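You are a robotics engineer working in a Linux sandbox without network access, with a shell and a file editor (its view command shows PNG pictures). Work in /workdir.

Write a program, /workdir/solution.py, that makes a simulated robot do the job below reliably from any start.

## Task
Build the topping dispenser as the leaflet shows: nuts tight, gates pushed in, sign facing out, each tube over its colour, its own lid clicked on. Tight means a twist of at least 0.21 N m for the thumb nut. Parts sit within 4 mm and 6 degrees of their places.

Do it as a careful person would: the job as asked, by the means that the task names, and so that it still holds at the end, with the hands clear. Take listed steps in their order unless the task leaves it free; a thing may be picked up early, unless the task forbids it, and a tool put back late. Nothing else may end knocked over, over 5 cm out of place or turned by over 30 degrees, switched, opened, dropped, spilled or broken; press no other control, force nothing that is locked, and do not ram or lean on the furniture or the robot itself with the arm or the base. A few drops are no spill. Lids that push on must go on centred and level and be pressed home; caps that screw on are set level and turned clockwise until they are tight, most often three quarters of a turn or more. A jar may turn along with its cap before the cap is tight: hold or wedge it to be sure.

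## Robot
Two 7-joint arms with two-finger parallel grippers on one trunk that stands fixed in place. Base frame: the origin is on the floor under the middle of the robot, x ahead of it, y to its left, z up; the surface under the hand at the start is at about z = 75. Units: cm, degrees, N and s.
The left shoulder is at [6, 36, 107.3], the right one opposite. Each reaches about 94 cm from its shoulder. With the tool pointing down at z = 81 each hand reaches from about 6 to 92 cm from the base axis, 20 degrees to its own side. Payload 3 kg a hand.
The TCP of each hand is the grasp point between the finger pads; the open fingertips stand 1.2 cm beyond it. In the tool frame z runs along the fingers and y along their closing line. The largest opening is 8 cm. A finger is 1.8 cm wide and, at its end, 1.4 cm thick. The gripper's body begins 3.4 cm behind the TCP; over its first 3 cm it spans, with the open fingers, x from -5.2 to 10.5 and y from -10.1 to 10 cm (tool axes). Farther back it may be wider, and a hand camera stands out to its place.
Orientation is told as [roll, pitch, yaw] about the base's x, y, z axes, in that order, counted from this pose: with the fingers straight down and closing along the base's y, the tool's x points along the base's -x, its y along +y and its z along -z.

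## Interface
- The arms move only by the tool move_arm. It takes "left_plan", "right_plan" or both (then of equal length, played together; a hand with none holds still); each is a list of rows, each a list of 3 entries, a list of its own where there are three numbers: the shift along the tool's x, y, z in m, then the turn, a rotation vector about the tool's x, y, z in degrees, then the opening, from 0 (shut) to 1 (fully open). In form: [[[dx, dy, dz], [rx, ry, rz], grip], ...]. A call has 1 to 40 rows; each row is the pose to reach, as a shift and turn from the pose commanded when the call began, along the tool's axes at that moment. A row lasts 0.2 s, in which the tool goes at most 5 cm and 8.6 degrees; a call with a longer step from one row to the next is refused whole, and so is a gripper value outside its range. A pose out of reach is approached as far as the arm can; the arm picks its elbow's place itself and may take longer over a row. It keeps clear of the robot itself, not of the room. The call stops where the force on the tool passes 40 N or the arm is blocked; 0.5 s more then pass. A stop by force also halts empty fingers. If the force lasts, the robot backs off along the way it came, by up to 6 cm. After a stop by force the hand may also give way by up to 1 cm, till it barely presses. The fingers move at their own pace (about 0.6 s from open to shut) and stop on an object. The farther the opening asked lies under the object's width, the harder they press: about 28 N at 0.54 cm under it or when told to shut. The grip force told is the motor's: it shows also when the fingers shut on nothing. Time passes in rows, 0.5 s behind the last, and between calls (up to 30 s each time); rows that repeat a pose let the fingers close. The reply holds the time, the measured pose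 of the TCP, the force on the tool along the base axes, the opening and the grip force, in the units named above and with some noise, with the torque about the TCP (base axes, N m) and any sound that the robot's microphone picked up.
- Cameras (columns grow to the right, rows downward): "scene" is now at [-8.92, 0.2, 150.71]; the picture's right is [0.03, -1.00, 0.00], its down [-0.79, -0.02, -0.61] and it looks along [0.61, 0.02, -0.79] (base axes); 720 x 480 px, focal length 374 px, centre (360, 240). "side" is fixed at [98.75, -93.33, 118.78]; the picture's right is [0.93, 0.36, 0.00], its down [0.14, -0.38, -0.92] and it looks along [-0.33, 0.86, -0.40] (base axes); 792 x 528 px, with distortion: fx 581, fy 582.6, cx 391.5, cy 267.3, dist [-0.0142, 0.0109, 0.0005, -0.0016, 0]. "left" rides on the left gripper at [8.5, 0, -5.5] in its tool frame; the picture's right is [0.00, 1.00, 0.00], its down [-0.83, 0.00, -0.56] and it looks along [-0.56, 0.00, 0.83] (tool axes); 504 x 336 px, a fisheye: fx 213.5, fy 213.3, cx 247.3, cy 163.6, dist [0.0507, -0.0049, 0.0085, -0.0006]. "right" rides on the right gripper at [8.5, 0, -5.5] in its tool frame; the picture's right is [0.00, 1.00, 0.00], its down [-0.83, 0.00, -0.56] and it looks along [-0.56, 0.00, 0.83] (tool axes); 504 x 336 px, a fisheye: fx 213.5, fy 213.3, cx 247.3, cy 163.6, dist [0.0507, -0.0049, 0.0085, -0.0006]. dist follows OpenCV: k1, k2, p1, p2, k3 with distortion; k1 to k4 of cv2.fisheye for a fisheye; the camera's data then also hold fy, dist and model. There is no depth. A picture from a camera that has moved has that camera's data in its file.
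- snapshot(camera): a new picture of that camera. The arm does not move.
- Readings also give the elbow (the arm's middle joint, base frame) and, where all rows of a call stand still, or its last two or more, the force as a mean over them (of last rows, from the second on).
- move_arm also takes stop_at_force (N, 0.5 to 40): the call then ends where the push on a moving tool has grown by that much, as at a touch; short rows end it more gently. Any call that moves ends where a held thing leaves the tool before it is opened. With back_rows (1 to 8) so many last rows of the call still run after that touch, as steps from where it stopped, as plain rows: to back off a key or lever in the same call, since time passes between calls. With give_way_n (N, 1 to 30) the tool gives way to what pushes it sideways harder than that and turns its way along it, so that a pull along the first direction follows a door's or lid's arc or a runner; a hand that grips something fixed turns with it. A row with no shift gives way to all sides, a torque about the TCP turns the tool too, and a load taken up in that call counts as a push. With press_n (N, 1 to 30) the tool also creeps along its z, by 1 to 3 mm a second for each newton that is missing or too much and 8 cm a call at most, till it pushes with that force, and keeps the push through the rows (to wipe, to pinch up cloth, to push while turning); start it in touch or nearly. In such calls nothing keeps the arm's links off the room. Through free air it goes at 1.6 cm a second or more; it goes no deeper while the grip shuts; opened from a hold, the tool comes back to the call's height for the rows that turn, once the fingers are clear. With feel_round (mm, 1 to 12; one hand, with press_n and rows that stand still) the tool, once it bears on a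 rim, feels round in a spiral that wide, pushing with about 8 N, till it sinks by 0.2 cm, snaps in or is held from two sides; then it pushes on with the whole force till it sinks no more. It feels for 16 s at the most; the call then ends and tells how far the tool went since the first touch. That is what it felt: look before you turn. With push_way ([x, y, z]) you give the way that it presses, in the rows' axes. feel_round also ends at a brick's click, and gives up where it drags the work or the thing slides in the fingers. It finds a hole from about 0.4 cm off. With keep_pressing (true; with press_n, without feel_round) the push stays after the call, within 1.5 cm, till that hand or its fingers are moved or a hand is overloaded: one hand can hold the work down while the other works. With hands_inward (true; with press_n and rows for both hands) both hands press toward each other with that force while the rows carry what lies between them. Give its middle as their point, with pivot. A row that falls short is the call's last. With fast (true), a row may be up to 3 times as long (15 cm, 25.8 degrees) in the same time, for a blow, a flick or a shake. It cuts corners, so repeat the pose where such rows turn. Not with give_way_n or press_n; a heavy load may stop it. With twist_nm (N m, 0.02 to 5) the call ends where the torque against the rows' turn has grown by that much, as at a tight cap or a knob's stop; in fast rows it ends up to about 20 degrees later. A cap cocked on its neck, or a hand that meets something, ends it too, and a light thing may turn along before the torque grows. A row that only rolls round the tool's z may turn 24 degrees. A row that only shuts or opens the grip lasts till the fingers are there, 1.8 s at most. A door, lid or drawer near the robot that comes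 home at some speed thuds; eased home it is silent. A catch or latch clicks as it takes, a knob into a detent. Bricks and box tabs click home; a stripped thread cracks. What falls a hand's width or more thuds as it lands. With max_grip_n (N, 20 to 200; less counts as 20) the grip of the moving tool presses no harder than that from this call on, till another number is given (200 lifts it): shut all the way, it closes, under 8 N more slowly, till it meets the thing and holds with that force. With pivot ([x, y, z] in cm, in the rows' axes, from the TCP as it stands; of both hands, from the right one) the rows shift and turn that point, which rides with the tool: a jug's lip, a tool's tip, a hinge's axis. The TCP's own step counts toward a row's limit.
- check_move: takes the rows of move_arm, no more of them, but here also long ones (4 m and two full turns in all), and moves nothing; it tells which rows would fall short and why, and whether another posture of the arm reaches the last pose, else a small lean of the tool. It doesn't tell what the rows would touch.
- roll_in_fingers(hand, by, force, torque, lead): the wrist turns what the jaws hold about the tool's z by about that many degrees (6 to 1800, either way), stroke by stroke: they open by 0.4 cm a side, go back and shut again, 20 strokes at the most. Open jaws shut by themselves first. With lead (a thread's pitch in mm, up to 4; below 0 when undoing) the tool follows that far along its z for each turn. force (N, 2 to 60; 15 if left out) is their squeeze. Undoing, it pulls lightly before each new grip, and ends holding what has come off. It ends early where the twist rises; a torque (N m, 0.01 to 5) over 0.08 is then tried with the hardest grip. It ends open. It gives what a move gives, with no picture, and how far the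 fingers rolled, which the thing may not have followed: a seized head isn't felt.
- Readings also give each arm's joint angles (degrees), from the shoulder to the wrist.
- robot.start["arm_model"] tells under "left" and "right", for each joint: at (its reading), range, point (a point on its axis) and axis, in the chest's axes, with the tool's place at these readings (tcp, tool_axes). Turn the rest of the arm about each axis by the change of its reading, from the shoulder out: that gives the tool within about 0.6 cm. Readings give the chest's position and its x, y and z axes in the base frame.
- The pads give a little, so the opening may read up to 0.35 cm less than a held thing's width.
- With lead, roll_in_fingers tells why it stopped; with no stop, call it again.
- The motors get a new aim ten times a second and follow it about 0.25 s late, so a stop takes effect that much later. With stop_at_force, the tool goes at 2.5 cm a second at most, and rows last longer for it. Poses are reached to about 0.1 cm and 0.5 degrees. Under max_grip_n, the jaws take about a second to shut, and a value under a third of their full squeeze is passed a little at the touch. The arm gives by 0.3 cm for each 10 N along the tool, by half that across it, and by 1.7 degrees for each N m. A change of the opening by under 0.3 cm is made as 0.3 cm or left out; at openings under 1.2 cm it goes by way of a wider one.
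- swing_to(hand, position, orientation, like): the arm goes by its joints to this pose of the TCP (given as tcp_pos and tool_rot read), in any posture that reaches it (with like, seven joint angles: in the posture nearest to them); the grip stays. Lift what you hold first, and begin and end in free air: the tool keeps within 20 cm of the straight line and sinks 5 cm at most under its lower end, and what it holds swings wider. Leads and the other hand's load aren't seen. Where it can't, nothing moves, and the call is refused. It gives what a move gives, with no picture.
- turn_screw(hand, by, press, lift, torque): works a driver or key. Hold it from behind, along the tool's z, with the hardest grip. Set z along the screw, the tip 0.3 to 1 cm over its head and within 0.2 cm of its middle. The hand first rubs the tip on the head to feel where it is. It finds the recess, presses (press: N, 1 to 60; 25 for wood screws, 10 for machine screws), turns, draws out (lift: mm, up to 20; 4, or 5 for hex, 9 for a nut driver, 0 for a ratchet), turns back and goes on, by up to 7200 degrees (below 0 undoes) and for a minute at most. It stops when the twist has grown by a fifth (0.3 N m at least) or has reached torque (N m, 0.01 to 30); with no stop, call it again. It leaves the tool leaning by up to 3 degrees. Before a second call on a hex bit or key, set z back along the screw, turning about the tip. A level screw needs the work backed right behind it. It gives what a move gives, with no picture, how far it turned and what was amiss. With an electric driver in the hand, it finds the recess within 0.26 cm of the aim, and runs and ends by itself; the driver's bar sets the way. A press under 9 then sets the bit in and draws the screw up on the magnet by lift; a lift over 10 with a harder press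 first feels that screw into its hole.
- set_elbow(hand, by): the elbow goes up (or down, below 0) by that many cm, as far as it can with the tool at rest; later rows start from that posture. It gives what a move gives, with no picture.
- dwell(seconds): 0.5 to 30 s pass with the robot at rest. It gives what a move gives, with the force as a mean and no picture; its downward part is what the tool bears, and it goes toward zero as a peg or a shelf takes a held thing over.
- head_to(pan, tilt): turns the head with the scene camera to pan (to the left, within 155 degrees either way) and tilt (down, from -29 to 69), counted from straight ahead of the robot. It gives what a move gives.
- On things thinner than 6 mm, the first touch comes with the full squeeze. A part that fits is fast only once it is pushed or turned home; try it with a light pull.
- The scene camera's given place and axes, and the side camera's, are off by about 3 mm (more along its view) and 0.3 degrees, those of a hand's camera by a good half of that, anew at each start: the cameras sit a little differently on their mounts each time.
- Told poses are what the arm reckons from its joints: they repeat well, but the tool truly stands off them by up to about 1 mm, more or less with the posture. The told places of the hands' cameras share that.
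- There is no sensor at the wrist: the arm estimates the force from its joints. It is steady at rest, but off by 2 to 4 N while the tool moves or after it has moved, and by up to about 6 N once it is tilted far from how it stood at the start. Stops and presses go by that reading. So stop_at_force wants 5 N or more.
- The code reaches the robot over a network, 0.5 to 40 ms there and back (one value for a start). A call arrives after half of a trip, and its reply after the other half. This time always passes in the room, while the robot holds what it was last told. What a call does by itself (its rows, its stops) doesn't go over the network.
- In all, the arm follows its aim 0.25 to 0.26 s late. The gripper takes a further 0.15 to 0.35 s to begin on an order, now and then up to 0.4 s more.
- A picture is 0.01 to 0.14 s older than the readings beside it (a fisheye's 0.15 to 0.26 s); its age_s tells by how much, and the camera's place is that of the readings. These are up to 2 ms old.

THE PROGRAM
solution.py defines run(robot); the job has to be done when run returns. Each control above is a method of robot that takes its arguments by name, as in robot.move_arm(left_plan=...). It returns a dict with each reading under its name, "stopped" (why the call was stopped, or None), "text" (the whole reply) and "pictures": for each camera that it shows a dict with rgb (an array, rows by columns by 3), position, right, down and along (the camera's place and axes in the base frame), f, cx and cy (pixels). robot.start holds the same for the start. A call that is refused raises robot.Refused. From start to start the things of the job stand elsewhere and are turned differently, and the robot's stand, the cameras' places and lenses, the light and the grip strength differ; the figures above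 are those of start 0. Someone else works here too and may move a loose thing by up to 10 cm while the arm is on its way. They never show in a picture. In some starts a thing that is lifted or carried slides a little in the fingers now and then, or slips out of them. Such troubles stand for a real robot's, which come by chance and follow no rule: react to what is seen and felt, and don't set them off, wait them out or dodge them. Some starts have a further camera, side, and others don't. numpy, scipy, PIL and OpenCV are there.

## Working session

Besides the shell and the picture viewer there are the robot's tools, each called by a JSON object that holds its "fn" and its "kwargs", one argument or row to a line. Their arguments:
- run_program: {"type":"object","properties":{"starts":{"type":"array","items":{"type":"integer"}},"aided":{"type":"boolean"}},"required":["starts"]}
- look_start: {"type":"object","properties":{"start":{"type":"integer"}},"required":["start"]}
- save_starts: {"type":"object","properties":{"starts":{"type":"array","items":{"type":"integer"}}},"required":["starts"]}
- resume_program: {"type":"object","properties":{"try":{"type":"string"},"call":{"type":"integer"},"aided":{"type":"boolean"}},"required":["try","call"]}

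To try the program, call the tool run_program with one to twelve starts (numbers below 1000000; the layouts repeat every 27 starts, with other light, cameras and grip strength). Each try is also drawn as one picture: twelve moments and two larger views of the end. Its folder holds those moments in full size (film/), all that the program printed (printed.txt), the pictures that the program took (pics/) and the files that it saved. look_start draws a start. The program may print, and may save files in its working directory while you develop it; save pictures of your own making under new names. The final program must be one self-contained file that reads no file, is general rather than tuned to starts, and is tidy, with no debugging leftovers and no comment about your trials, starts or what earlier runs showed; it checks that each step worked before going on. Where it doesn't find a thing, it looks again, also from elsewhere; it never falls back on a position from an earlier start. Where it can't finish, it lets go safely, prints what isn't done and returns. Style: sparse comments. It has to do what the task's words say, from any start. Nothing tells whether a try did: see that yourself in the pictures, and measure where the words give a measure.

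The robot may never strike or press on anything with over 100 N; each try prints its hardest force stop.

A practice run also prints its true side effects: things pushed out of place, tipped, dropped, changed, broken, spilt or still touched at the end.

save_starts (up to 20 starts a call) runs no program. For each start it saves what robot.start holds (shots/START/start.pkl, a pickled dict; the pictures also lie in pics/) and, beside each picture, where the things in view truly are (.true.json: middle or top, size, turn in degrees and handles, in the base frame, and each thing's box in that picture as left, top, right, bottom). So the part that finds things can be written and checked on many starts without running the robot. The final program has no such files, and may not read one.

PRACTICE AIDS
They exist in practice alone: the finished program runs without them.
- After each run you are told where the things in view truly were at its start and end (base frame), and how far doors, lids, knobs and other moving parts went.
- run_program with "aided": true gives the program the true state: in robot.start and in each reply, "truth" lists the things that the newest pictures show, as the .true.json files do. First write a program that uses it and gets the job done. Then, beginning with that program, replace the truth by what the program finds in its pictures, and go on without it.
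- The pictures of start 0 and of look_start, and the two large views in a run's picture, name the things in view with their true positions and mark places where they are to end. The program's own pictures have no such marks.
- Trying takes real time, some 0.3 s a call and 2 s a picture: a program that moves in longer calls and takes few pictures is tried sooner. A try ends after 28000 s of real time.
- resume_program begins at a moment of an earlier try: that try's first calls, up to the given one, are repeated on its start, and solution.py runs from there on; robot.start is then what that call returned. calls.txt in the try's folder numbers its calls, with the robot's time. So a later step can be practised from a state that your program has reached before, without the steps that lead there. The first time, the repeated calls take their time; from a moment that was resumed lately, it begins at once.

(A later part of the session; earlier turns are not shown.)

```bash
cd /workdir && cat src/40_find.py src/45_bench.py
```

```text
# ---------------------------------------------------------------- finding things

LARGE = (STAND, RACK, BRIDGE, HOLDER, TRAY)
SMALL = (*LIDS, *(TUBE, GATE, CUP, VALVE) * 3, NUT, NUT)


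class Sweep:
    """The edges and colours of several views, laid over each other level by level on a grid."""
    CELL = 0.35
    BINS = 12
    HEIGHT = 13

    def __init__(self, views, low, high, masked=()):
        self.views, self.low = views, np.array(low, float)
        self.size = np.ceil((high - self.low) / self.CELL).astype(int)
        self.masks = [view.plan_mask(masked) for view in views]
        self.planes = {}

    def blend(self, level, layer):
        total = np.int16(0)
        for view, mask in zip(self.views, self.masks):
            zoom = PLAN_FOCAL / max(view.eye[2] - TABLE_Z - level * self.CELL, 2)
            corner = (self.low - view.eye[:2]) * zoom + PLAN_HALF
            mapping = np.array([[zoom * self.CELL, 0, corner[1]], [0, zoom * self.CELL, corner[0]]])
            total = total + cv2.warpAffine(cv2.copyTo(view.plan[layer], mask), mapping, self.size[::-1].tolist(),
                                           flags=cv2.INTER_LINEAR | cv2.WARP_INVERSE_MAP)
        return total

    def plane(self, level, layer):
        """In per cent, a colour's share, or for a number the evidence of edges that run that way."""
        planes = self.planes.setdefault(level, {})
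        if not planes:
            planes["scale"] = 100 / (self.blend(level, "weight") + np.float32(8))
        if layer in COLOURS and layer not in planes:
            planes[layer] = (self.blend(level, layer) * planes["scale"]).astype(np.int8)
        elif layer not in planes:
            first, second = [part * planes["scale"] for part in cv2.split(self.blend(level, "edges"))]
            for k, angle in enumerate(np.linspace(0, 2 * np.pi, self.BINS, endpoint=False, dtype=np.float32)):
                planes[k] = (first * np.cos(angle) + second * np.sin(angle)).astype(np.int8)
        return planes[layer]

    def total(self, cells, layers, low, high):
        result = np.zeros(high - low, np.int16)
        for (x, y, level), layer in zip(cells.tolist(), layers):
            x0, y0 = low[0] + x, low[1] + y
            part = self.plane(level, layer)[max(x0, 0):max(high[0] + x, 0), max(y0, 0):max(high[1] + y, 0)]
            x0, y0 = max(-x0, 0), max(-y0, 0)
            result[x0:x0 + part.shape[0], y0:y0 + part.shape[1]] += part
        return result / np.float32(100 * len(cells))

    def proposals(self, kind, rest, count, centre=None, reach=None, yaws=None):
        """The likeliest poses of a kind that lies as rest says, but anywhere and turned any way."""
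        shape = kind.shape
        rest = shift(*-apply(rest, shape.centre)[:2]) @ rest
        edges, (spots, colours) = shape.outline(apply(inverse(rest), [0, 0, 60])), shape.painted(None, 60)
        top = apply(rest, shape.skin)[:, 2].min() + self.HEIGHT
        edges = thinned(edges[apply(rest, edges[:, :3])[:, 2] < top], 150)
        spots, colours = [part[apply(rest, spots)[:, 2] < top] for part in (spots, colours)]
        low, high = np.zeros(2, int), self.size
        if centre is not None:
            low, high = [np.clip((centre[:2] + side * reach - self.low) / self.CELL, 0, self.size).astype(int)
                         for side in SIDES]
            if (low == high).any():
                return []
        yaws = yaws or (0, max(kind.period, 1) if abs(rest[2, 2]) > 0.99 else 360)
        best, best_yaw = np.full(high - low, -1, np.float32), np.zeros(high - low, np.float32)
        for yaw in np.arange(*yaws, np.degrees(0.6 / shape.radius)):
            pose = turn(z=yaw) @ rest
            ways = edges[:, 3:] @ pose[:3, :3].T
            bins = np.round(np.arctan2(ways[:, 1], ways[:, 0]) / np.pi * self.BINS).astype(int) % self.BINS
            score = self.total(np.round(apply(pose, edges[:, :3]) / self.CELL).astype(int), bins.tolist(), low, high)
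            score *= 0.1 + self.total(np.round(apply(pose, spots) / self.CELL).astype(int), colours, low, high)
            best_yaw[score > best] = yaw
            np.maximum(best, score, out=best)
        peaks = np.argwhere(best == cv2.dilate(best, np.ones((7, 7), np.uint8)))
        peaks = peaks[np.argsort(-best[tuple(peaks.T)])[:count]]
        return [(best[x, y], shift(*self.low + (low + (x, y)) * self.CELL, TABLE_Z) @ turn(z=best_yaw[x, y]) @ rest)
                for x, y in peaks]


ON_TABLE = (0.4, 0.4, 0, 0, 0, 4)
LEANING = (0.4, 0.4, 0.4, 8, 8, 6)
GLOSSY = (STAND, NUT)


def score_of(thing):
    return thing.score


def best_views(shape, pose, views, blockers, count):
    points = apply(pose, thinned(shape.skin, 30))
    worth = [view.sees(points, blockers).mean() / np.linalg.norm(points.mean(0) - view.eye) for view in views]
    return [views[k] for k in np.argsort(worth)[::-1][:count] if worth[k] >= 0.3 * max(worth)]


def colour_match(shape, pose, views, blockers):
    matches = []
    for view in views:
        points, colours = shape.painted(apply(inverse(pose), view.eye), 200)
        points = apply(pose, points)
        pixels, seen = view.project(points), view.sees(points, blockers)
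        for colour in set(colours):
            chosen = seen & (colours == colour)
            if chosen.any():
                matches.extend(likeness(colour, view.tones(pixels[None, chosen]))[0])
    return sum(matches) / (len(matches) + 2)


def examine(kind, guess, views, others, sigma=ON_TABLE, **search):
    """Fits a kind near a guess. The thing's score tells how well it matches the pictures."""
    blockers = outlines(others)
    views = best_views(kind.shape, guess, views, blockers, 4 if kind.shape.radius < 8 else 8)
    guesses = [guess] + [guess @ twin for twin in kind.twins if sigma is ON_TABLE]
    pose, edges = max((fit(kind.shape, each, views, sigma, blockers, **search) for each in guesses), key=lambda f: f[1])
    glare = ramp(edges, 0.5, 0.9) if kind in GLOSSY else 0
    return Thing(kind, pose, edges * max(colour_match(kind.shape, pose, views, blockers), glare) ** 0.5)


def overlaps(thing, others, depth=0.25):
    """Whether a thing runs into another one that it can't have knocked away."""
    for other in others:
        if other.kind in (RACK, HOLDER) and thing.pose[2, 3] > TABLE_Z + 0.4 and tilt_of(thing.pose) < 5:
            continue
        if thing.kind.shape.radius > 8 and other.kind in SMALL and not other.parent:
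            continue
        if other.kind is LEAFLET and other.distance(thing.surface()).min() < 0:
            x, y, _ = apply(inverse(other.pose), thing.surface()).T
            if all(((side * y > 2 * depth) & (np.abs(x) < 20)).any() for side in SIDES):
                return True
        offset = np.linalg.norm(thing.centre - other.centre)
        if offset < thing.kind.shape.radius + other.kind.shape.radius:
            for first, second in ((thing, other), (other, thing)):
                distances = first.distance(second.surface(400))
                if offset < 2.2 or distances.min() < -depth or (distances < 0).mean() > 0.5 * depth:
                    return True
    return False


def candidates(kind, rests, sweep, known, ground, count):
    """Examines the likeliest places of a kind on the table or on another thing, for each way that it may lie."""
    found, level = [], ground.pose[2, 3] + ground.kind.deck
    for rest in rests:
        proposals = sweep.proposals(kind, raised(rest, level - TABLE_Z), 60, ground.centre, ground.kind.shape.radius)
        things = (Thing(kind, pose) for _, pose in proposals)
        free = (thing for thing in things
                if ground.distance(np.r_[thing.centre[:2], level]) < 0.3 and not overlaps(thing, known, 0.6))
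        found += [examine(kind, thing.pose, sweep.views, known) for thing in itertools.islice(free, count)]
    return found


def leaning(things, views, known):
    """The best pose near any of some guesses for a thing that may be tilted any way."""
    kind, about = things[0].kind, shift(*things[0].kind.shape.centre)

    def refined(seen, jolt=np.zeros(6)):
        seen = Thing(kind, nudged(seen.pose @ about, jolt) @ inverse(about))
        for _ in range(2):
            seen = examine(kind, seen.pose, views, known, LEANING, reach=15, about=about[:3, 3], starts=200)
        unsound = seen.surface()[:, 2].min() < TABLE_Z - 0.3 or overlaps(seen, known, 0.6)
        return replace(seen, score=seen.score * (0.7 if unsound else 1))

    best = max(map(refined, things), key=score_of)
    for jolt in np.random.default_rng(0).normal(0, np.linspace(2.5, 0, 10)[:, None] * LEANING):
        best = max(best, refined(best, jolt), key=score_of)
    return best


def in_rack(kinds, rack, sweep, known):
    found = []
    for kind, (x, y, _, floor) in itertools.product(kinds, RACK_HOLES):
        if kind.name in (TUBE.name, VALVE.name):
            for _, pose in sweep.proposals(kind, shift(z=floor), 1, apply(rack.pose, (x, y, 0)), 1):
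                found.append(examine(kind, pose, sweep.views, known))
    return found


def on_table(table, points, border=0.0):
    return (np.abs(apply(inverse(table.pose), points)[..., :2]) < TABLE_HALF - border).all()


def accept(found, wanted, known, least):
    """Moves the best of the found things that don't run into each other from wanted to known."""
    for thing in sorted(found, key=lambda thing: -thing.score):
        if thing.score >= least and thing.kind in wanted and not overlaps(thing, known):
            wanted.remove(thing.kind)
            known.append(thing)


def colourfulness(sign, views, blockers):
    """The evidence that the sign's front shows a pink and a green label; below zero where it is seen blank."""
    points, total = apply(sign, [[(middle + x, -0.25, 1.8) for x in spread(-2.4, 2.4, 0.2)] for middle in (0, 6)]), 0
    for view in views:
        pink, green = view.tones(view.project(points)) @ [1, -1, 0]
        seen = view.sees(points[0], blockers) & view.sees(points[1], blockers)
        total += max(-unit(view.eye - sign[:3, 3]) @ sign[:3, 1], 0) ** 2 * (pink - green - 0.17) @ seen
    return total


def pinkness(tube, views, others):
    """Ranks a tube's filling from green (low) to pink (high). The wall is clear only where seen face on."""
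    blockers = outlines(others, tube)
    wall = np.vstack([circle(0, 0, z, 2.5, 0.5)[:, :3] for z in (3.6, 4.6, 5.6, 6.6)])
    points, normals = apply(tube.pose, wall), wall * [0.4, 0.4, 0] @ tube.pose[:3, :3].T
    values, weights = [], []
    for view in views:
        way, pixels = view.eye - points, view.project(points)
        facing = np.maximum((way * normals).sum(1) / np.linalg.norm(way, axis=1), 0)
        weights.append(facing ** 4 * view.sees(points, blockers) + 1e-9)
        values.append(view.tones(pixels[None])[0] @ [0.75, -1.25, 0.5])
    return np.average(values, weights=weights)


CLEAR, SURE, SEEN, POSSIBLE, FAINT = 0.52, 0.42, 0.3, 0.22, 0.15


class Bench:
    """What stands where on the table."""

    def __init__(self, views):
        sweep = Sweep(views, (15, -95), (118, 95))
        self.table = Thing(TABLE, sweep.proposals(TABLE, np.eye(4), 1, yaws=(-20, 20))[0][1])
        rim = apply(self.table.pose, TABLE.shape.skin)[:, :2]
        self.area = rim.min(0) - 2, rim.max(0) + 2
        sweep = Sweep(views, *self.area)
        leaflet = max(candidates(LEAFLET, [LEAFLET_LEAN], sweep, [], self.table, 8), key=score_of)
        ends = [self.table.pose @ turn(z=yaw) @ shift(y=TABLE_HALF[1]) for yaw in (0, 180)]
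        self.things = [leaflet, Thing(EASEL_FOOT, leaflet.pose @ inverse(LEAFLET_LEAN))]
        self.wall = Thing(WALL, min(ends, key=lambda end: self.clutter(end, views)))

    def clutter(self, end, views):
        """How much is to be seen beyond an end of the table. A wall shows nothing."""
        x, z = np.meshgrid(spread(-38, 38, 0.5), spread(11, 20, 3))
        points = apply(end, np.dstack([x, 0 * x, z]))
        changes = []
        for view in views:
            pixels = view.project(points)
            seen = view.covers(pixels, 8) & view.unhidden(points.reshape(-1, 3), self.blockers()).reshape(x.shape)
            seen = cv2.erode(seen.astype(np.uint8), np.ones((1, 9), np.uint8)) > 0
            changes.extend(np.abs(np.diff(view.tones(pixels).mean(2)))[seen[:, 1:]] > 0.08)
        return np.mean(changes)

    @property
    def tall(self):
        return [self.wall, self.the(LEAFLET), *[thing for thing in self.every(TUBE, *LIDS) if thing.parent]]

    @property
    def loose(self):
        return [thing for thing in self.every(*SMALL) if not thing.parent]

    def blockers(self, *ignored):
        return outlines(self.things, *ignored)

    def others(self, *ignored):
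        return [thing for thing in self.things if thing not in ignored]

    def every(self, *kinds):
        return [thing for thing in self.things if thing.kind in kinds]

    def the(self, kind):
        return self.every(kind)[0]

    def riders(self, thing):
        direct = [other for other in self.things if other.parent is thing]
        return direct + [rider for other in direct for rider in self.riders(other)]

    def whole(self, thing):
        """The kind of a thing, with its own colours and the shape that it has together with its riders."""
        if thing.flavour:
            return replace(thing.kind, shape=TUBE_SHAPES[thing.flavour])
        members = [(each.kind.shape, inverse(thing.pose) @ each.pose) for each in [thing, *self.riders(thing)]]
        return replace(thing.kind, shape=Assembly(members)) if len(members) > 1 else thing.kind

    def relocate(self, thing, pose):
        change = pose @ inverse(thing.pose)
        for rider in self.riders(thing):
            rider.pose = change @ rider.pose
        thing.pose = pose

    def drop(self, thing):
        """Lowers a thing till it meets the table or another thing."""
        skin, others = thing.surface(300), self.others(thing, *self.riders(thing))
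        depths = spread(0, skin[:, 2].min() - TABLE_Z, 0.2)
        met = (depth for depth in depths if any(other.distance(skin - depth * UP).min() < -0.1 for other in others))
        self.relocate(thing, raised(thing.pose, -next(met, depths[-1])))

    def search(self, wanted, views, known, area=None):
        """Looks for the wanted kinds (with repeats) between the known things. Returns what it found."""
        area, wanted, count, known = area or self.area, list(wanted), len(known), list(known)

        def gather(kinds, sweep, tipped=False):
            return [thing for kind in dict.fromkeys(kinds) for thing in candidates(
                kind, [np.eye(4), *map(kind.resting, kind.tipped * tipped)], sweep, known, self.table,
                2 + 2 * wanted.count(kind))]

        sweep = Sweep(views, *area, [thing for thing in known if thing.kind not in (RACK, HOLDER)])
        for kind in [kind for kind in LARGE if kind in wanted]:
            accept(gather([kind], sweep), wanted, known, POSSIBLE)
        racked = [thing for rack in known if rack.kind is RACK for thing in in_rack(set(wanted), rack, sweep, known)]
        for tipped, least in ((False, SURE), (True, POSSIBLE)):
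            if wanted:
                sweep = Sweep(views, *area, known)
                accept(racked + gather(wanted, sweep, tipped), wanted, known, least)
        for thing in known[count:]:
            sunk = thing.surface()[:, 2].min() - TABLE_Z
            thing.pose = raised(thing.pose, (RACK_FLOOR if thing in racked else 0) - sunk)
        return known[count:]

    def guesses(self, kind, views, known, centre, reach):
        """Places near a point where a kind may lie, on the table or on other things, the likeliest first."""
        area = np.maximum(centre[:2] - reach, self.area[0]), np.minimum(centre[:2] + reach, self.area[1])
        rests, sweep = [np.eye(4), *map(kind.resting, kind.tipped)], Sweep(views, *area)
        found = candidates(kind, rests, Sweep(views, *area, known), known, self.table, 4)
        for thing in known:
            if thing.kind.deck and tilt_of(thing.pose) < 5 and kind.shape.radius < 8:
                found += candidates(kind, rests, sweep, known, thing, 2)
            if thing.kind is RACK:
                found += [each for each in in_rack({kind}, thing, sweep, known) if not overlaps(each, known)]
        return sorted(found, key=lambda thing: -thing.score)

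    def odd_guesses(self, kind, views, known, centre):
        """The likeliest poses of a kind that leans on something near a point."""
        reach = kind.shape.radius + 5
        sweep = Sweep(views, centre[:2] - reach, centre[:2] + reach)
        decks = {0} | {thing.pose[2, 3] + thing.kind.deck - TABLE_Z for thing in known
                       if thing.kind.deck and np.linalg.norm((thing.surface() - centre)[:, :2], axis=1).min() < reach - 3}
        found = [each for deck in decks for rest in kind.propped for each in sweep.proposals(kind, raised(rest, deck), 2, centre, 5)]
        things = (Thing(kind, pose, 0) for _, pose in sorted(found, key=lambda each: -each[0]))
        return list(itertools.islice((thing for thing in things if not overlaps(thing, known, 1)), 8))

    def best_near(self, guess, views, known):
        """The pose near a guess that the views bear out best, be it at rest or leaning."""
        kind = guess.kind
        found = self.guesses(kind, views, known, guess.centre, kind.shape.radius + 4)[:3]
        found.append(examine(kind, guess.pose, views, known, reach=15, starts=100))
        best = max(found, key=score_of)
        if kind.name == STAND.name:
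            return best
        centre = (best if best.score > SURE else guess).centre
        tilted = leaning(found + self.odd_guesses(kind, views, known, centre), views, known)
        level, skin = kind.tilted(tilted.pose, 0), tilted.surface(200)
        if np.abs(Thing(kind, level).surface(200) - skin).max() < 0.45:
            tilted.pose = level
        return tilted if tilted.score > best.score + 0.07 else best

    def free_spots(self, thing, near, reserved, step):
        """Places on the table for a thing, first the roomy ones that lie near the given points."""
        marks = [spread(6 - half, half - 6, step) for half in TABLE_HALF]
        points = apply(self.table.pose, list(itertools.product(*marks, [0])))
        others = [self.wall, *self.others(thing, *self.riders(thing)), *reserved]
        room = np.min([other.distance(points + 0.3 * UP) for other in others], 0) - min(thing.kind.shape.radius, 5)
        cost = np.maximum(6 - room, 0) ** 2 + sum(np.linalg.norm(points - point, axis=1) for point in near) / 3
        return [points[k] for k in np.argsort(cost) if room[k] > 0.5]
```

```bash
cd /workdir && cat src/50_arm.py
```

```text
# ---------------------------------------------------------------- arms

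FINGERS_DOWN = np.diag([-1.0, 1.0, -1.0, 1.0])
UPPER_ARM, FOREARM, FOREARM_KINK = 32.66, 39.28, np.radians(12.1)
WRIST_OFFSET, FLANGE_TO_TCP = 8.8, 21.0
FOREARM_BALLS = np.array([(0, 0, 5.7), (0, 4, 5.7), (0, 8, 6), (5, 9, 4.8), (10, 8, 4.6), (15, 6.5, 5), (19, 3.5, 6.2),
                          (23, 0, 6.5), (29, 0, 6.5)])  # back from the wrist, toward the side link, radius
ARM_BALLS = 18
JOINT_MARGINS = (8, 8, 8, 2, 8, 8, 6)
RISES = np.array([0, 3, 6, 10, 15, 21, 28])
DETOURS = (0, 0.4, 1, 0.15)
BULGES = (0, -0.2, 0.2, -0.4, 0.4)
FULLY_OPEN, FINGERTIP = 8.0, 1.2
GENTLE, FIRM = 20, 200
PICTURE_AGE = 0.4


def pointing_down(position, yaw=0.0, pitch=0.0, roll=0.0):
    return shift(*position) @ turn(z=yaw) @ turn(y=pitch) @ turn(x=roll) @ FINGERS_DOWN


def lean_of(tool):
    return 180 - tilt_of(tool)


def balls(points, radius):
    return np.column_stack([points, np.full(len(points), radius)])


@lru_cache(maxsize=None)
def hand_balls(gap):
    """The hand and the last link as balls (x, y, z, radius) in the tool frame."""
    body = [Box(span(2.2), span(10), (-5, -3.5)), Box(span(2.9), span(10), (-10.5, -5.5)),
            Box((-5.1, -3), span(1.5), (-7.7, -4.1)), Box((7.5, 10.4), span(1.4), (-8, -4.7)),
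            Box((3, 8), span(1), (-10, -7.5))]
    parts = [balls(solid.skin(1.0), 0.3) for solid in body]
    for side in SIDES:
        for thickness, z in ((1.4, (-0.9, 1.2)), (1.9, (-1.9, -1.3)), (2.5, (-3.4, -2.2))):
            parts.append(balls(Box(span(0.9), (side * gap / 2, side * (gap / 2 + thickness)), z).skin(0.5), 0))
    parts += [balls([(0, 0, z) for z in (-13, -17, -21, -25)], 5), balls([(-5, 5 * side, -12.6) for side in SIDES], 2.5)]
    return np.vstack(parts)


def coarse(own):
    """Fewer and larger balls for an arm."""
    return np.vstack([own[:-ARM_BALLS:7] + (0, 0, 0, 0.5), own[-ARM_BALLS:]])


def clearance(first, second):
    return (cdist(first[:, :3], second[:, :3]) - first[:, 3:] - second[:, 3]).min()


def over_table(own):
    return (own[:, 2] - own[:, 3]).min() - TABLE_Z


def bulged(path, bulge):
    return [shift(*bulge * np.sin(np.pi * k / len(path))) @ pose for k, pose in enumerate(path, 1)]


class Hand:
    """One arm: its readings, what it holds and where it can go."""

    def __init__(self, rig, name):
        self.rig, self.name = rig, name
        self.side = 1 if name == "left" else -1
        self.shoulder = np.array(rig.reply["chest position"]) + (6, 36 * self.side, 0)
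        self.opening = FULLY_OPEN
        picture, told = rig.reply["pictures"][name], np.eye(4)
        told[:3] = np.column_stack([picture[key] for key in ("right", "down", "along", "position")])
        self.mount = inverse(self.pose) @ told
        self.grey = self.load = self.hold = self.grip = None
        self.failures, self.alone = [], {self: np.eye(4)}
        self.model = {key: np.array(value, float) for key, value in rig.robot.start["arm_model"][name].items()}

    def reading(self, key):
        return np.array(self.rig.reply[f"{self.name}_{key}"], float)

    @property
    def pose(self):
        roll, pitch, yaw = self.reading("tool_rot")
        return pointing_down(self.reading("tcp_pos"), yaw, pitch, roll)

    @property
    def gap(self):
        return float(self.reading("finger_gap"))

    @property
    def rest(self):
        outward = self.side * self.rig.bench.table.pose[1, 3] + TABLE_HALF[1] - 16
        return pointing_down((46, self.side * np.clip(outward, 37, 50), 112))

    def posture(self, pose):
        """The joint angles with the elbow up, the slack to their limits, and the elbow, wrist and forearm axis."""
        along = pose[:3, 2]
        flange = pose[:3, 3] - FLANGE_TO_TCP * along
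        crank = unit((flange - self.shoulder) * (1, 1, 0))
        for _ in range(3):
            offset = flange - WRIST_OFFSET * crank - self.shoulder
            reach, out = np.linalg.norm(offset), unit(offset * (1, 1, 0))
            corner = np.arccos(np.clip((FOREARM ** 2 + reach ** 2 - UPPER_ARM ** 2) / (2 * FOREARM * reach), -1, 1))
            dip = corner - np.arcsin(offset[2] / reach)
            bend = np.arctan2(-along[2], along @ out) - dip - FOREARM_KINK
            slope = dip + FOREARM_KINK + min(bend - 0.2, 0)
            forearm = np.cos(slope) * out - np.sin(slope) * UP
            crank = unit(forearm - along * (forearm @ along))
        wrist = self.shoulder + offset
        elbow = wrist + FOREARM * (np.sin(dip) * UP - np.cos(dip) * out)
        left = np.array([-out[1], out[0], 0])
        lift = np.degrees(np.arctan2((elbow - self.shoulder) @ out, elbow[2] - self.shoulder[2])) - 14.6
        twist = np.degrees(np.arctan2(along @ left, -along @ (np.sin(slope) * out + np.cos(slope) * UP)))
        roll = np.degrees(np.arctan2(-crank @ pose[:3, 1], -crank @ pose[:3, 0]))
        joints = [-self.side * np.degrees(np.arctan2(out[1], out[0])), lift, 0, 90 + np.degrees(slope) - lift,
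                  -self.side * twist, np.degrees(np.arccos(forearm @ along)), wrapped(self.side * roll + 45) - 45]
        slack = min(71.7 - reach, reach - 23.5, (np.degrees(bend) - 10) / 3, (80 - abs(twist)) / 5,
                    (140 - joints[5]) / 3, (154 - abs(joints[6] + 45)) / 4)
        return joints, slack, (elbow, wrist, forearm)

    def slack(self, pose):
        return self.posture(pose)[1]

    def chain(self, joints):
        """The tool's pose, and a point and the axis of each joint."""
        frame, points, axes = shift(*self.rig.reply["chest position"]), [], []
        for point, axis, angle in zip(self.model["point"], self.model["axis"], joints - self.model["at"]):
            points.append(apply(frame, point))
            axes.append(frame[:3, :3] @ axis)
            frame = frame @ shift(*point) @ turn(*axis * angle) @ shift(*-point)
        tool = shift(*self.model["tcp"])
        tool[:3, :3] = self.model["tool_axes"].T
        return frame @ tool, np.array(points), np.array(axes)

    def follow(self, path):
        """The arm's places along a path as the robot's least joint motion leads it, or None near a limit.

        At a joint's limit the robot would throw its elbow aside.
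        """
        joints, arms = self.reading("joint angles"), []
        if max(apart(self.pose, path[0])) > 10:
            joints = np.array(self.posture(path[0])[0])
        low, high = self.model["range"].T
        margins = np.minimum(JOINT_MARGINS, np.minimum(joints - low, high - joints) - 1.5).clip(-0.5)
        for pose in path:
            for _ in range(2 if arms else 6):
                tool, points, axes = self.chain(joints)
                jacobian = np.vstack([np.radians(np.cross(axes, tool[:3, 3] - points)).T, axes.T])
                joints = joints + jacobian.T @ np.linalg.solve(jacobian @ jacobian.T + 1e-4 * np.eye(6),
                                                               difference(tool, pose))
            if (np.minimum(joints - low, high - joints) < margins).any():
                return None
            arms.append((points[3], points[4], axes[4] * np.sign(axes[4] @ (points[4] - points[3]))))
        return arms

    def balls(self, pose, gap, arm=None):
        elbow, wrist, forearm = arm or self.posture(pose)[2]
        aside = self.side * unit(np.cross(pose[:3, 2], forearm))
        link = np.column_stack([wrist + FOREARM_BALLS[:, :2] @ [-forearm, aside], FOREARM_BALLS[:, 2]])
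        hand = hand_balls(round(gap, 1)).copy()
        hand[:, :3] = apply(pose, hand[:, :3])
        return np.vstack([hand, link, balls(elbow + np.outer((-5, 0, 5), unit(np.cross(wrist - elbow, forearm))), 7.3)])


class Passage:
    """A frame's way to a goal.

    The team tells where each tool is in that frame, the hold where the load is, and idle where another hand will be.
    """

    def __init__(self, rig, team, start, goal, load, hold, idle=()):
        self.rig, self.team, self.start, self.goal, self.idle = rig, team, start, goal, dict(idle)
        carried = [load, *rig.bench.riders(load)] if load else []
        self.things = [rig.bench.wall, *rig.bench.others(*carried)]
        self.least_slack = min(0, self.slack(start) - 0.2, self.slack(goal) - 0.2)
        self.cargo, self.lowest = np.zeros((0, 3)), TABLE_Z + 14.5
        if load:
            skins = [apply(hold @ inverse(load.pose), thing.surface(300)) for thing in carried]
            self.cargo = np.vstack(skins)
            hang = max(pose[2, 3] - apply(pose, self.cargo)[:, 2].min() for pose in (start, goal))
            self.lowest = TABLE_Z + 2 + max(hang, np.ptp(apply(start, skins[0])[:, 2]) - 0.3 if len(team) == 1 else 0)

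    def slack(self, pose):
        return min(hand.slack(pose @ offset) for hand, offset in self.team.items())

    def room(self, pose, arms=(None, None), level=True):
        tools = {hand: pose @ offset for hand, offset in self.team.items()}
        own = [hand.balls(tools[hand], max(hand.gap, hand.opening), arm) + (0, 0, 0, 0.01 * level)
               for hand, arm in zip(tools, arms)]
        own.append(balls(apply(pose, self.cargo), 0.01))
        return min(*self.rig.rooms(np.vstack(own), self.things), self.rig.arms_apart({**self.idle, **tools}))

    def passes(self, before, pose, arms, need, level):
        space, midway = self.room(pose, arms, level), nudged(before, difference(before, pose) / 2)
        return space > need and (space == 3 or self.room(midway, arms, level) > need)

    def free(self, up, across, down):
        path = [self.start] + up + across + down
        if min(map(self.slack, path)) <= self.least_slack:
            return False
        arms = [hand.follow([pose @ offset for pose in path]) for hand, offset in self.team.items()]
        if not all(arms):
            return False
        states = list(zip(path, zip(*arms)))
        aloft = min(self.room(*states[k]) for k in (len(up), -len(down) - 1))
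        needs = ([(min(0.2, self.room(*states[0], False) - 0.3), False)] * len(up)
                 + [(np.clip(aloft - 0.3, 0.2, 1.2), True)] * len(across)
                 + [(np.clip(self.room(*states[-1], False) - 0.3, 0, 0.2), False)] * len(down))
        return all(self.passes(before, *state, *need) for before, state, need in zip(path, states[1:], needs))

    def rise(self, pose, height):
        way = between(pose, raised(pose, max(height - pose[2, 3], 0)), 2.6 / len(self.team), 7)
        return list(itertools.takewhile(lambda each: self.slack(each) > self.least_slack + 0.1, [pose] + way))

    def ceiling(self, pose, height):
        """A pose raised toward a height as far as the arms reach."""
        for step in (16, 8, 4, 2, 1, 0.5):
            higher = raised(pose, np.clip(height - pose[2, 3], 0, step))
            pose = higher if self.slack(higher) > 0.4 else pose
        return pose

    def level_way(self):
        """A way up, across and down that keeps clear of everything, or None."""
        home, pace = np.mean([hand.shoulder[:2] for hand in self.team], axis=0) * 0.6 + (56, 0), 1 / len(self.team)
        for detour, height, long_way in itertools.product(DETOURS, self.lowest + RISES, (0, 1)):
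            up, down = self.rise(self.start, height), self.rise(self.goal, height)[::-1]
            across = between(up[-1], down[0], (2.8 if detour else 3.8) * pace, 7.5 * pace, long_way)
            if detour:
                bulge = np.append(home - across[len(across) // 2][:2, 3], 0) * detour
                track = bulged(across + across[-1:] * int(np.linalg.norm(bulge) * 2 - len(across)), bulge)
                across = through([up[-1], *[self.ceiling(pose, height) for pose in track[:-1]], down[0]], 4.2 * pace, 7.5 * pace)
            if self.free(up[1:], across, down[1:]):
                return up[1:] + across + down[1:]
        return None

    def floor(self, pose):
        """The least height at which a pose has room, also for a load that has slid down a little."""
        need = min(self.room(pose) - 0.3, 2.2)
        lower = (raised(pose, height - pose[2, 3]) for height in np.arange(self.lowest, pose[2, 3], 1.5))
        height = next((low for low in lower if self.slack(low) > self.least_slack and self.room(low) > need), pose)[2, 3]
        return min(height + min((height - self.lowest) / 4, 1.5), pose[2, 3])

    def sagging(self, track):
        """The way up, across and down under a level track that rises as late and sinks as early as it can."""
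        heights = np.array([self.start[2, 3], *map(self.floor, track), self.goal[2, 3]])
        heights = np.minimum(np.maximum.accumulate(heights), np.maximum.accumulate(heights[::-1])[::-1])
        corners = [raised(pose, height - pose[2, 3]) for pose, height in zip(track, heights[1:])]
        return (through([self.start, corners[0]], 2.6, 7), through(corners, 0.6, 1.1)[::-7][::-1],
                through([corners[-1], self.goal], 2.6, 7))

    def hazard(self, path):
        edges = sum(not on_table(self.rig.bench.table, pose[:3, 3], 8) for pose in path)
        return 3 * edges + sum(np.clip(pose[2, 3] - self.lowest, 0.3, 8) for pose in path)

    def low_way(self):
        """A way on which the load would have little to fall and is off the table's edges, or None."""
        path = self.level_way()
        if path is None:
            return None
        top, aside = max(pose[2, 3] for pose in path), np.cross(UP, (self.goal - self.start)[:3, 3])
        level = [raised(pose, top - pose[2, 3]) for pose in [self.start] + path]
        track = through(level, 2, 4)
        ways = [self.sagging(level[:1] + bulged(track, share * aside)) for share in BULGES if track and top > self.lowest + 2]
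        return next((sum(way, []) for way in sorted(ways, key=lambda way: self.hazard(sum(way, []))) if self.free(*way)), path)


class Rig:
    """The robot: its plain moves, its pictures and its ways round the things on the bench."""

    def __init__(self, robot):
        self.robot, self.reply = robot, dict(robot.start)
        self.hands = [Hand(self, "left"), Hand(self, "right")]
        self.bench, self.lost, self.heard = None, [], ""

    def other(self, hand):
        return self.hands[hand is self.hands[0]]

    def call(self, control, **arguments):
        try:
            reply = getattr(self.robot, control)(**arguments)
        except self.robot.Refused as refusal:
            raise Trouble(f"{control} was refused: {refusal}") from None
        self.reply.update(reply)
        self.heard += "".join(line for line in reply["text"].splitlines() if line.startswith("heard"))
        for hand in self.hands:
            if hand.load:
                self.bench.relocate(hand.load, hand.pose @ hand.hold)
        return reply

    def plans(self, paths):
        length, plans = max(map(len, paths.values())), {}
        for hand, path in paths.items():
            back = inverse(hand.pose)
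            steps = [back @ path[min(k, len(path) - 1)] for k in range(length)]
            plans[f"{hand.name}_plan"] = [[(step[:3, 3] / 100).tolist(), rotvec(step).tolist(),
                                           float(np.clip(hand.opening / FULLY_OPEN, 0, 1))] for step in steps]
        return plans

    def safe(self, hand, path, room):
        """Whether a path keeps the joints off their limits and the arm off the tall things."""
        arms = hand.follow(path)
        if not arms or not self.bench:
            return bool(arms)
        rooms = [self.rooms(hand.balls(pose, 0, arm)[-ARM_BALLS:], self.bench.tall).min() for pose, arm in zip(path, arms)]
        return min(rooms) > min(room, rooms[0] - 0.2)

    def play(self, paths, **options):
        """Runs the hands along their paths. Tells whether a touch that was asked for has ended the move."""
        for hand, path in paths.items():
            if not self.safe(hand, [hand.pose] + path, 0.2):
                self.raise_elbow(hand, 0)
                if not self.safe(hand, [hand.pose] + path, -0.4):
                    hand.failures.append(path[-1])
                    raise Trouble("a move wouldn't be safe for the arm")
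        for first in range(0, max(map(len, paths.values())), 40):
            part = {hand: path[first:first + 40] or [hand.pose] for hand, path in paths.items()}
            reply = self.call("move_arm", **self.plans(part), **options)
            stopped = reply["stopped"]
            for hand in paths:
                if hand.load and (hand.gap < 0.35 * hand.grip.width or "left the tool" in (stopped or "")):
                    self.bench.drop(hand.load)
                    self.lost.append(hand.load)
                    hand.load = None
                    raise Trouble(f"the {self.lost[-1].kind.name} has slipped")
            if "out of reach" in reply["text"]:
                raise Trouble("a pose was out of reach")
            if stopped and not options:
                raise Trouble(f"a move was stopped: {stopped}")
            if stopped:
                return True
        return False

    def move(self, hand, goal, step=2.5, **options):
        return self.play({hand: between(hand.pose, goal, step, 7)}, **options)

    def settle_at(self, hand, goal, points=((0, 0, 0),), way=UP):
        """Moves to a pose, and again till some points in the tool frame are on their lines along the way."""
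        for tolerance in (0.05, 0.05, 0.06, 0.07, 0.08, 0.1):
            self.move(hand, goal)
            error = np.linalg.norm(np.cross(apply(hand.pose, points) - apply(goal, points), way), axis=1).max()
            if error < tolerance:
                break
        if tolerance > 0.07: log("   settle", tolerance, error)  #DEV

    def set_jaws(self, hand, opening, squeeze=FIRM):
        hand.opening = min(opening, FULLY_OPEN)
        if all(self.play({hand: [hand.pose] * 3}, max_grip_n=squeeze) for _ in range(3)):
            raise Trouble("the fingers are blocked")

    def carry(self, team, path, **options):
        return self.play({hand: [pose @ offset for pose in path] for hand, offset in team.items()}, **options)

    def look(self, hand):
        time.sleep(PICTURE_AGE)
        picture = self.call("snapshot", camera=hand.name)["pictures"][hand.name]
        view = View(picture, hand.pose, hand.mount, hand.gap, hand.grey)
        view.carried = [(hand.load.kind.shape, hand.load.pose)] if hand.load else []
        return view

    def rooms(self, own, things):
        """The distances of some balls, up to 3 cm, from each thing. Those of the fingers count threefold."""
        rooms = np.full(len(things), 3.0)
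        for k, thing in enumerate(things):
            offsets = own[:, :3] - thing.centre
            near = own[np.einsum("ij,ij->i", offsets, offsets) < (thing.kind.shape.radius + own[:, 3] + 3) ** 2]
            if len(near):
                rooms[k] = ((thing.distance(near[:, :3]) - near[:, 3]) * np.where(near[:, 3], 1, 3)).min(initial=3)
        return rooms

    def free_above(self, own, things, room):
        """Whether some balls have room on their way straight up."""
        return all(self.rooms(own + (0, 0, height, 0), things).min() > room for height in spread(0, 12, 1.2))

    def arms_apart(self, poses):
        return clearance(*[coarse(hand.balls(poses.get(hand, hand.pose), hand.opening)) for hand in self.hands])

    def route(self, team, start, goal, load=None, hold=np.eye(4), idle=()):
        return Passage(self, team, start, goal, load, hold, idle).level_way()

    def file_in(self, goals):
        """An order in which the hands can go from their rests to their goals, or None."""
        return next(((first, second) for first, second in itertools.permutations(goals)
                     if self.route(first.alone, first.rest, goals[first], idle={second: second.rest})
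                     and self.route(second.alone, second.rest, goals[second], idle={first: goals[first]})), None)

    def stops(self, hand, start, goal, load=None, hold=np.eye(4), idle=()):
        """The poses at which a hand halts on its way to a goal, to bring its elbow up again, or None."""
        for stops in ([goal], [raised(goal, 11), goal], [raised(start, 11), raised(goal, 11), goal], [hand.rest, goal]):
            if all(hand.slack(stop) > 0 for stop in stops[:-1]) and all(
                    self.route(hand.alone, *leg, load, hold, idle) for leg in zip([start] + stops, stops)):
                return stops
        return None

    def raise_elbow(self, hand, tolerance=0.7):
        upright = hand.posture(hand.pose)[2]
        if (upright[0][2] - hand.chain(hand.reading("joint angles"))[1][3, 2] > tolerance
                and self.rooms(hand.balls(hand.pose, 0)[-ARM_BALLS:], [self.bench.wall, *self.bench.things]).min() > 0.5):
            self.call("set_elbow", hand=hand.name, by=15)
            log("   elbow", hand.chain(hand.reading("joint angles"))[1][3] - upright[0], hand.reading("joint angles"))  #DEV

    def travel(self, hand, goal, opening=None):
        self.raise_elbow(hand)
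        for stop in self.stops(hand, hand.pose, goal, hand.load, hand.hold) or [goal]:
            passage = Passage(self, hand.alone, hand.pose, stop, hand.load, hand.hold)
            path = passage.low_way() if hand.load else passage.level_way()
            if hand.load and path: log("  carry", [int(p[2, 3] - passage.lowest + 0.5) for p in path], [int(p[2, 3] - passage.lowest + 0.5) for p in passage.level_way()] if _S["file"] is None else "")  #DEV
            if path is None:
                raise Trouble(f"the {hand.name} hand has no free way")
            self.play({hand: path + [stop]})
            self.raise_elbow(hand)
        if opening not in (None, hand.opening):
            self.set_jaws(hand, opening)

    def park(self, hand):
        """Brings an arm to rest, straightening it farther in first if its elbow would meet the wall."""
        inner = shift(8, -14 * hand.side, 0) @ hand.rest
        direct = self.route(hand.alone, hand.pose, hand.rest) or not self.stops(hand, hand.pose, inner)
        for pose in [hand.rest] if direct else [inner, hand.rest]:
            if max(apart(hand.pose, pose)) > 3:
                self.travel(hand, pose)
            if np.abs(hand.reading("joint angles") - hand.posture(pose)[0]).max() > (15 if direct else 5):
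                self.straighten(hand, pose[:3, 3])

    def straighten(self, hand, position):
        """Points the tool straight down in free air, with the elbow up."""
        self.call("swing_to", hand=hand.name, position=position.tolist(), orientation=[0, 0, 0],
                  like=[float(angle) for angle in hand.posture(pointing_down(position))[0]])

    def make_ready(self, hand):
        """Gets the other arm out of the way, and straightens this one if its elbow has wandered."""
        self.park(self.other(hand))
        if abs(hand.reading("joint angles")[2]) > 25:
            self.park(hand)
```

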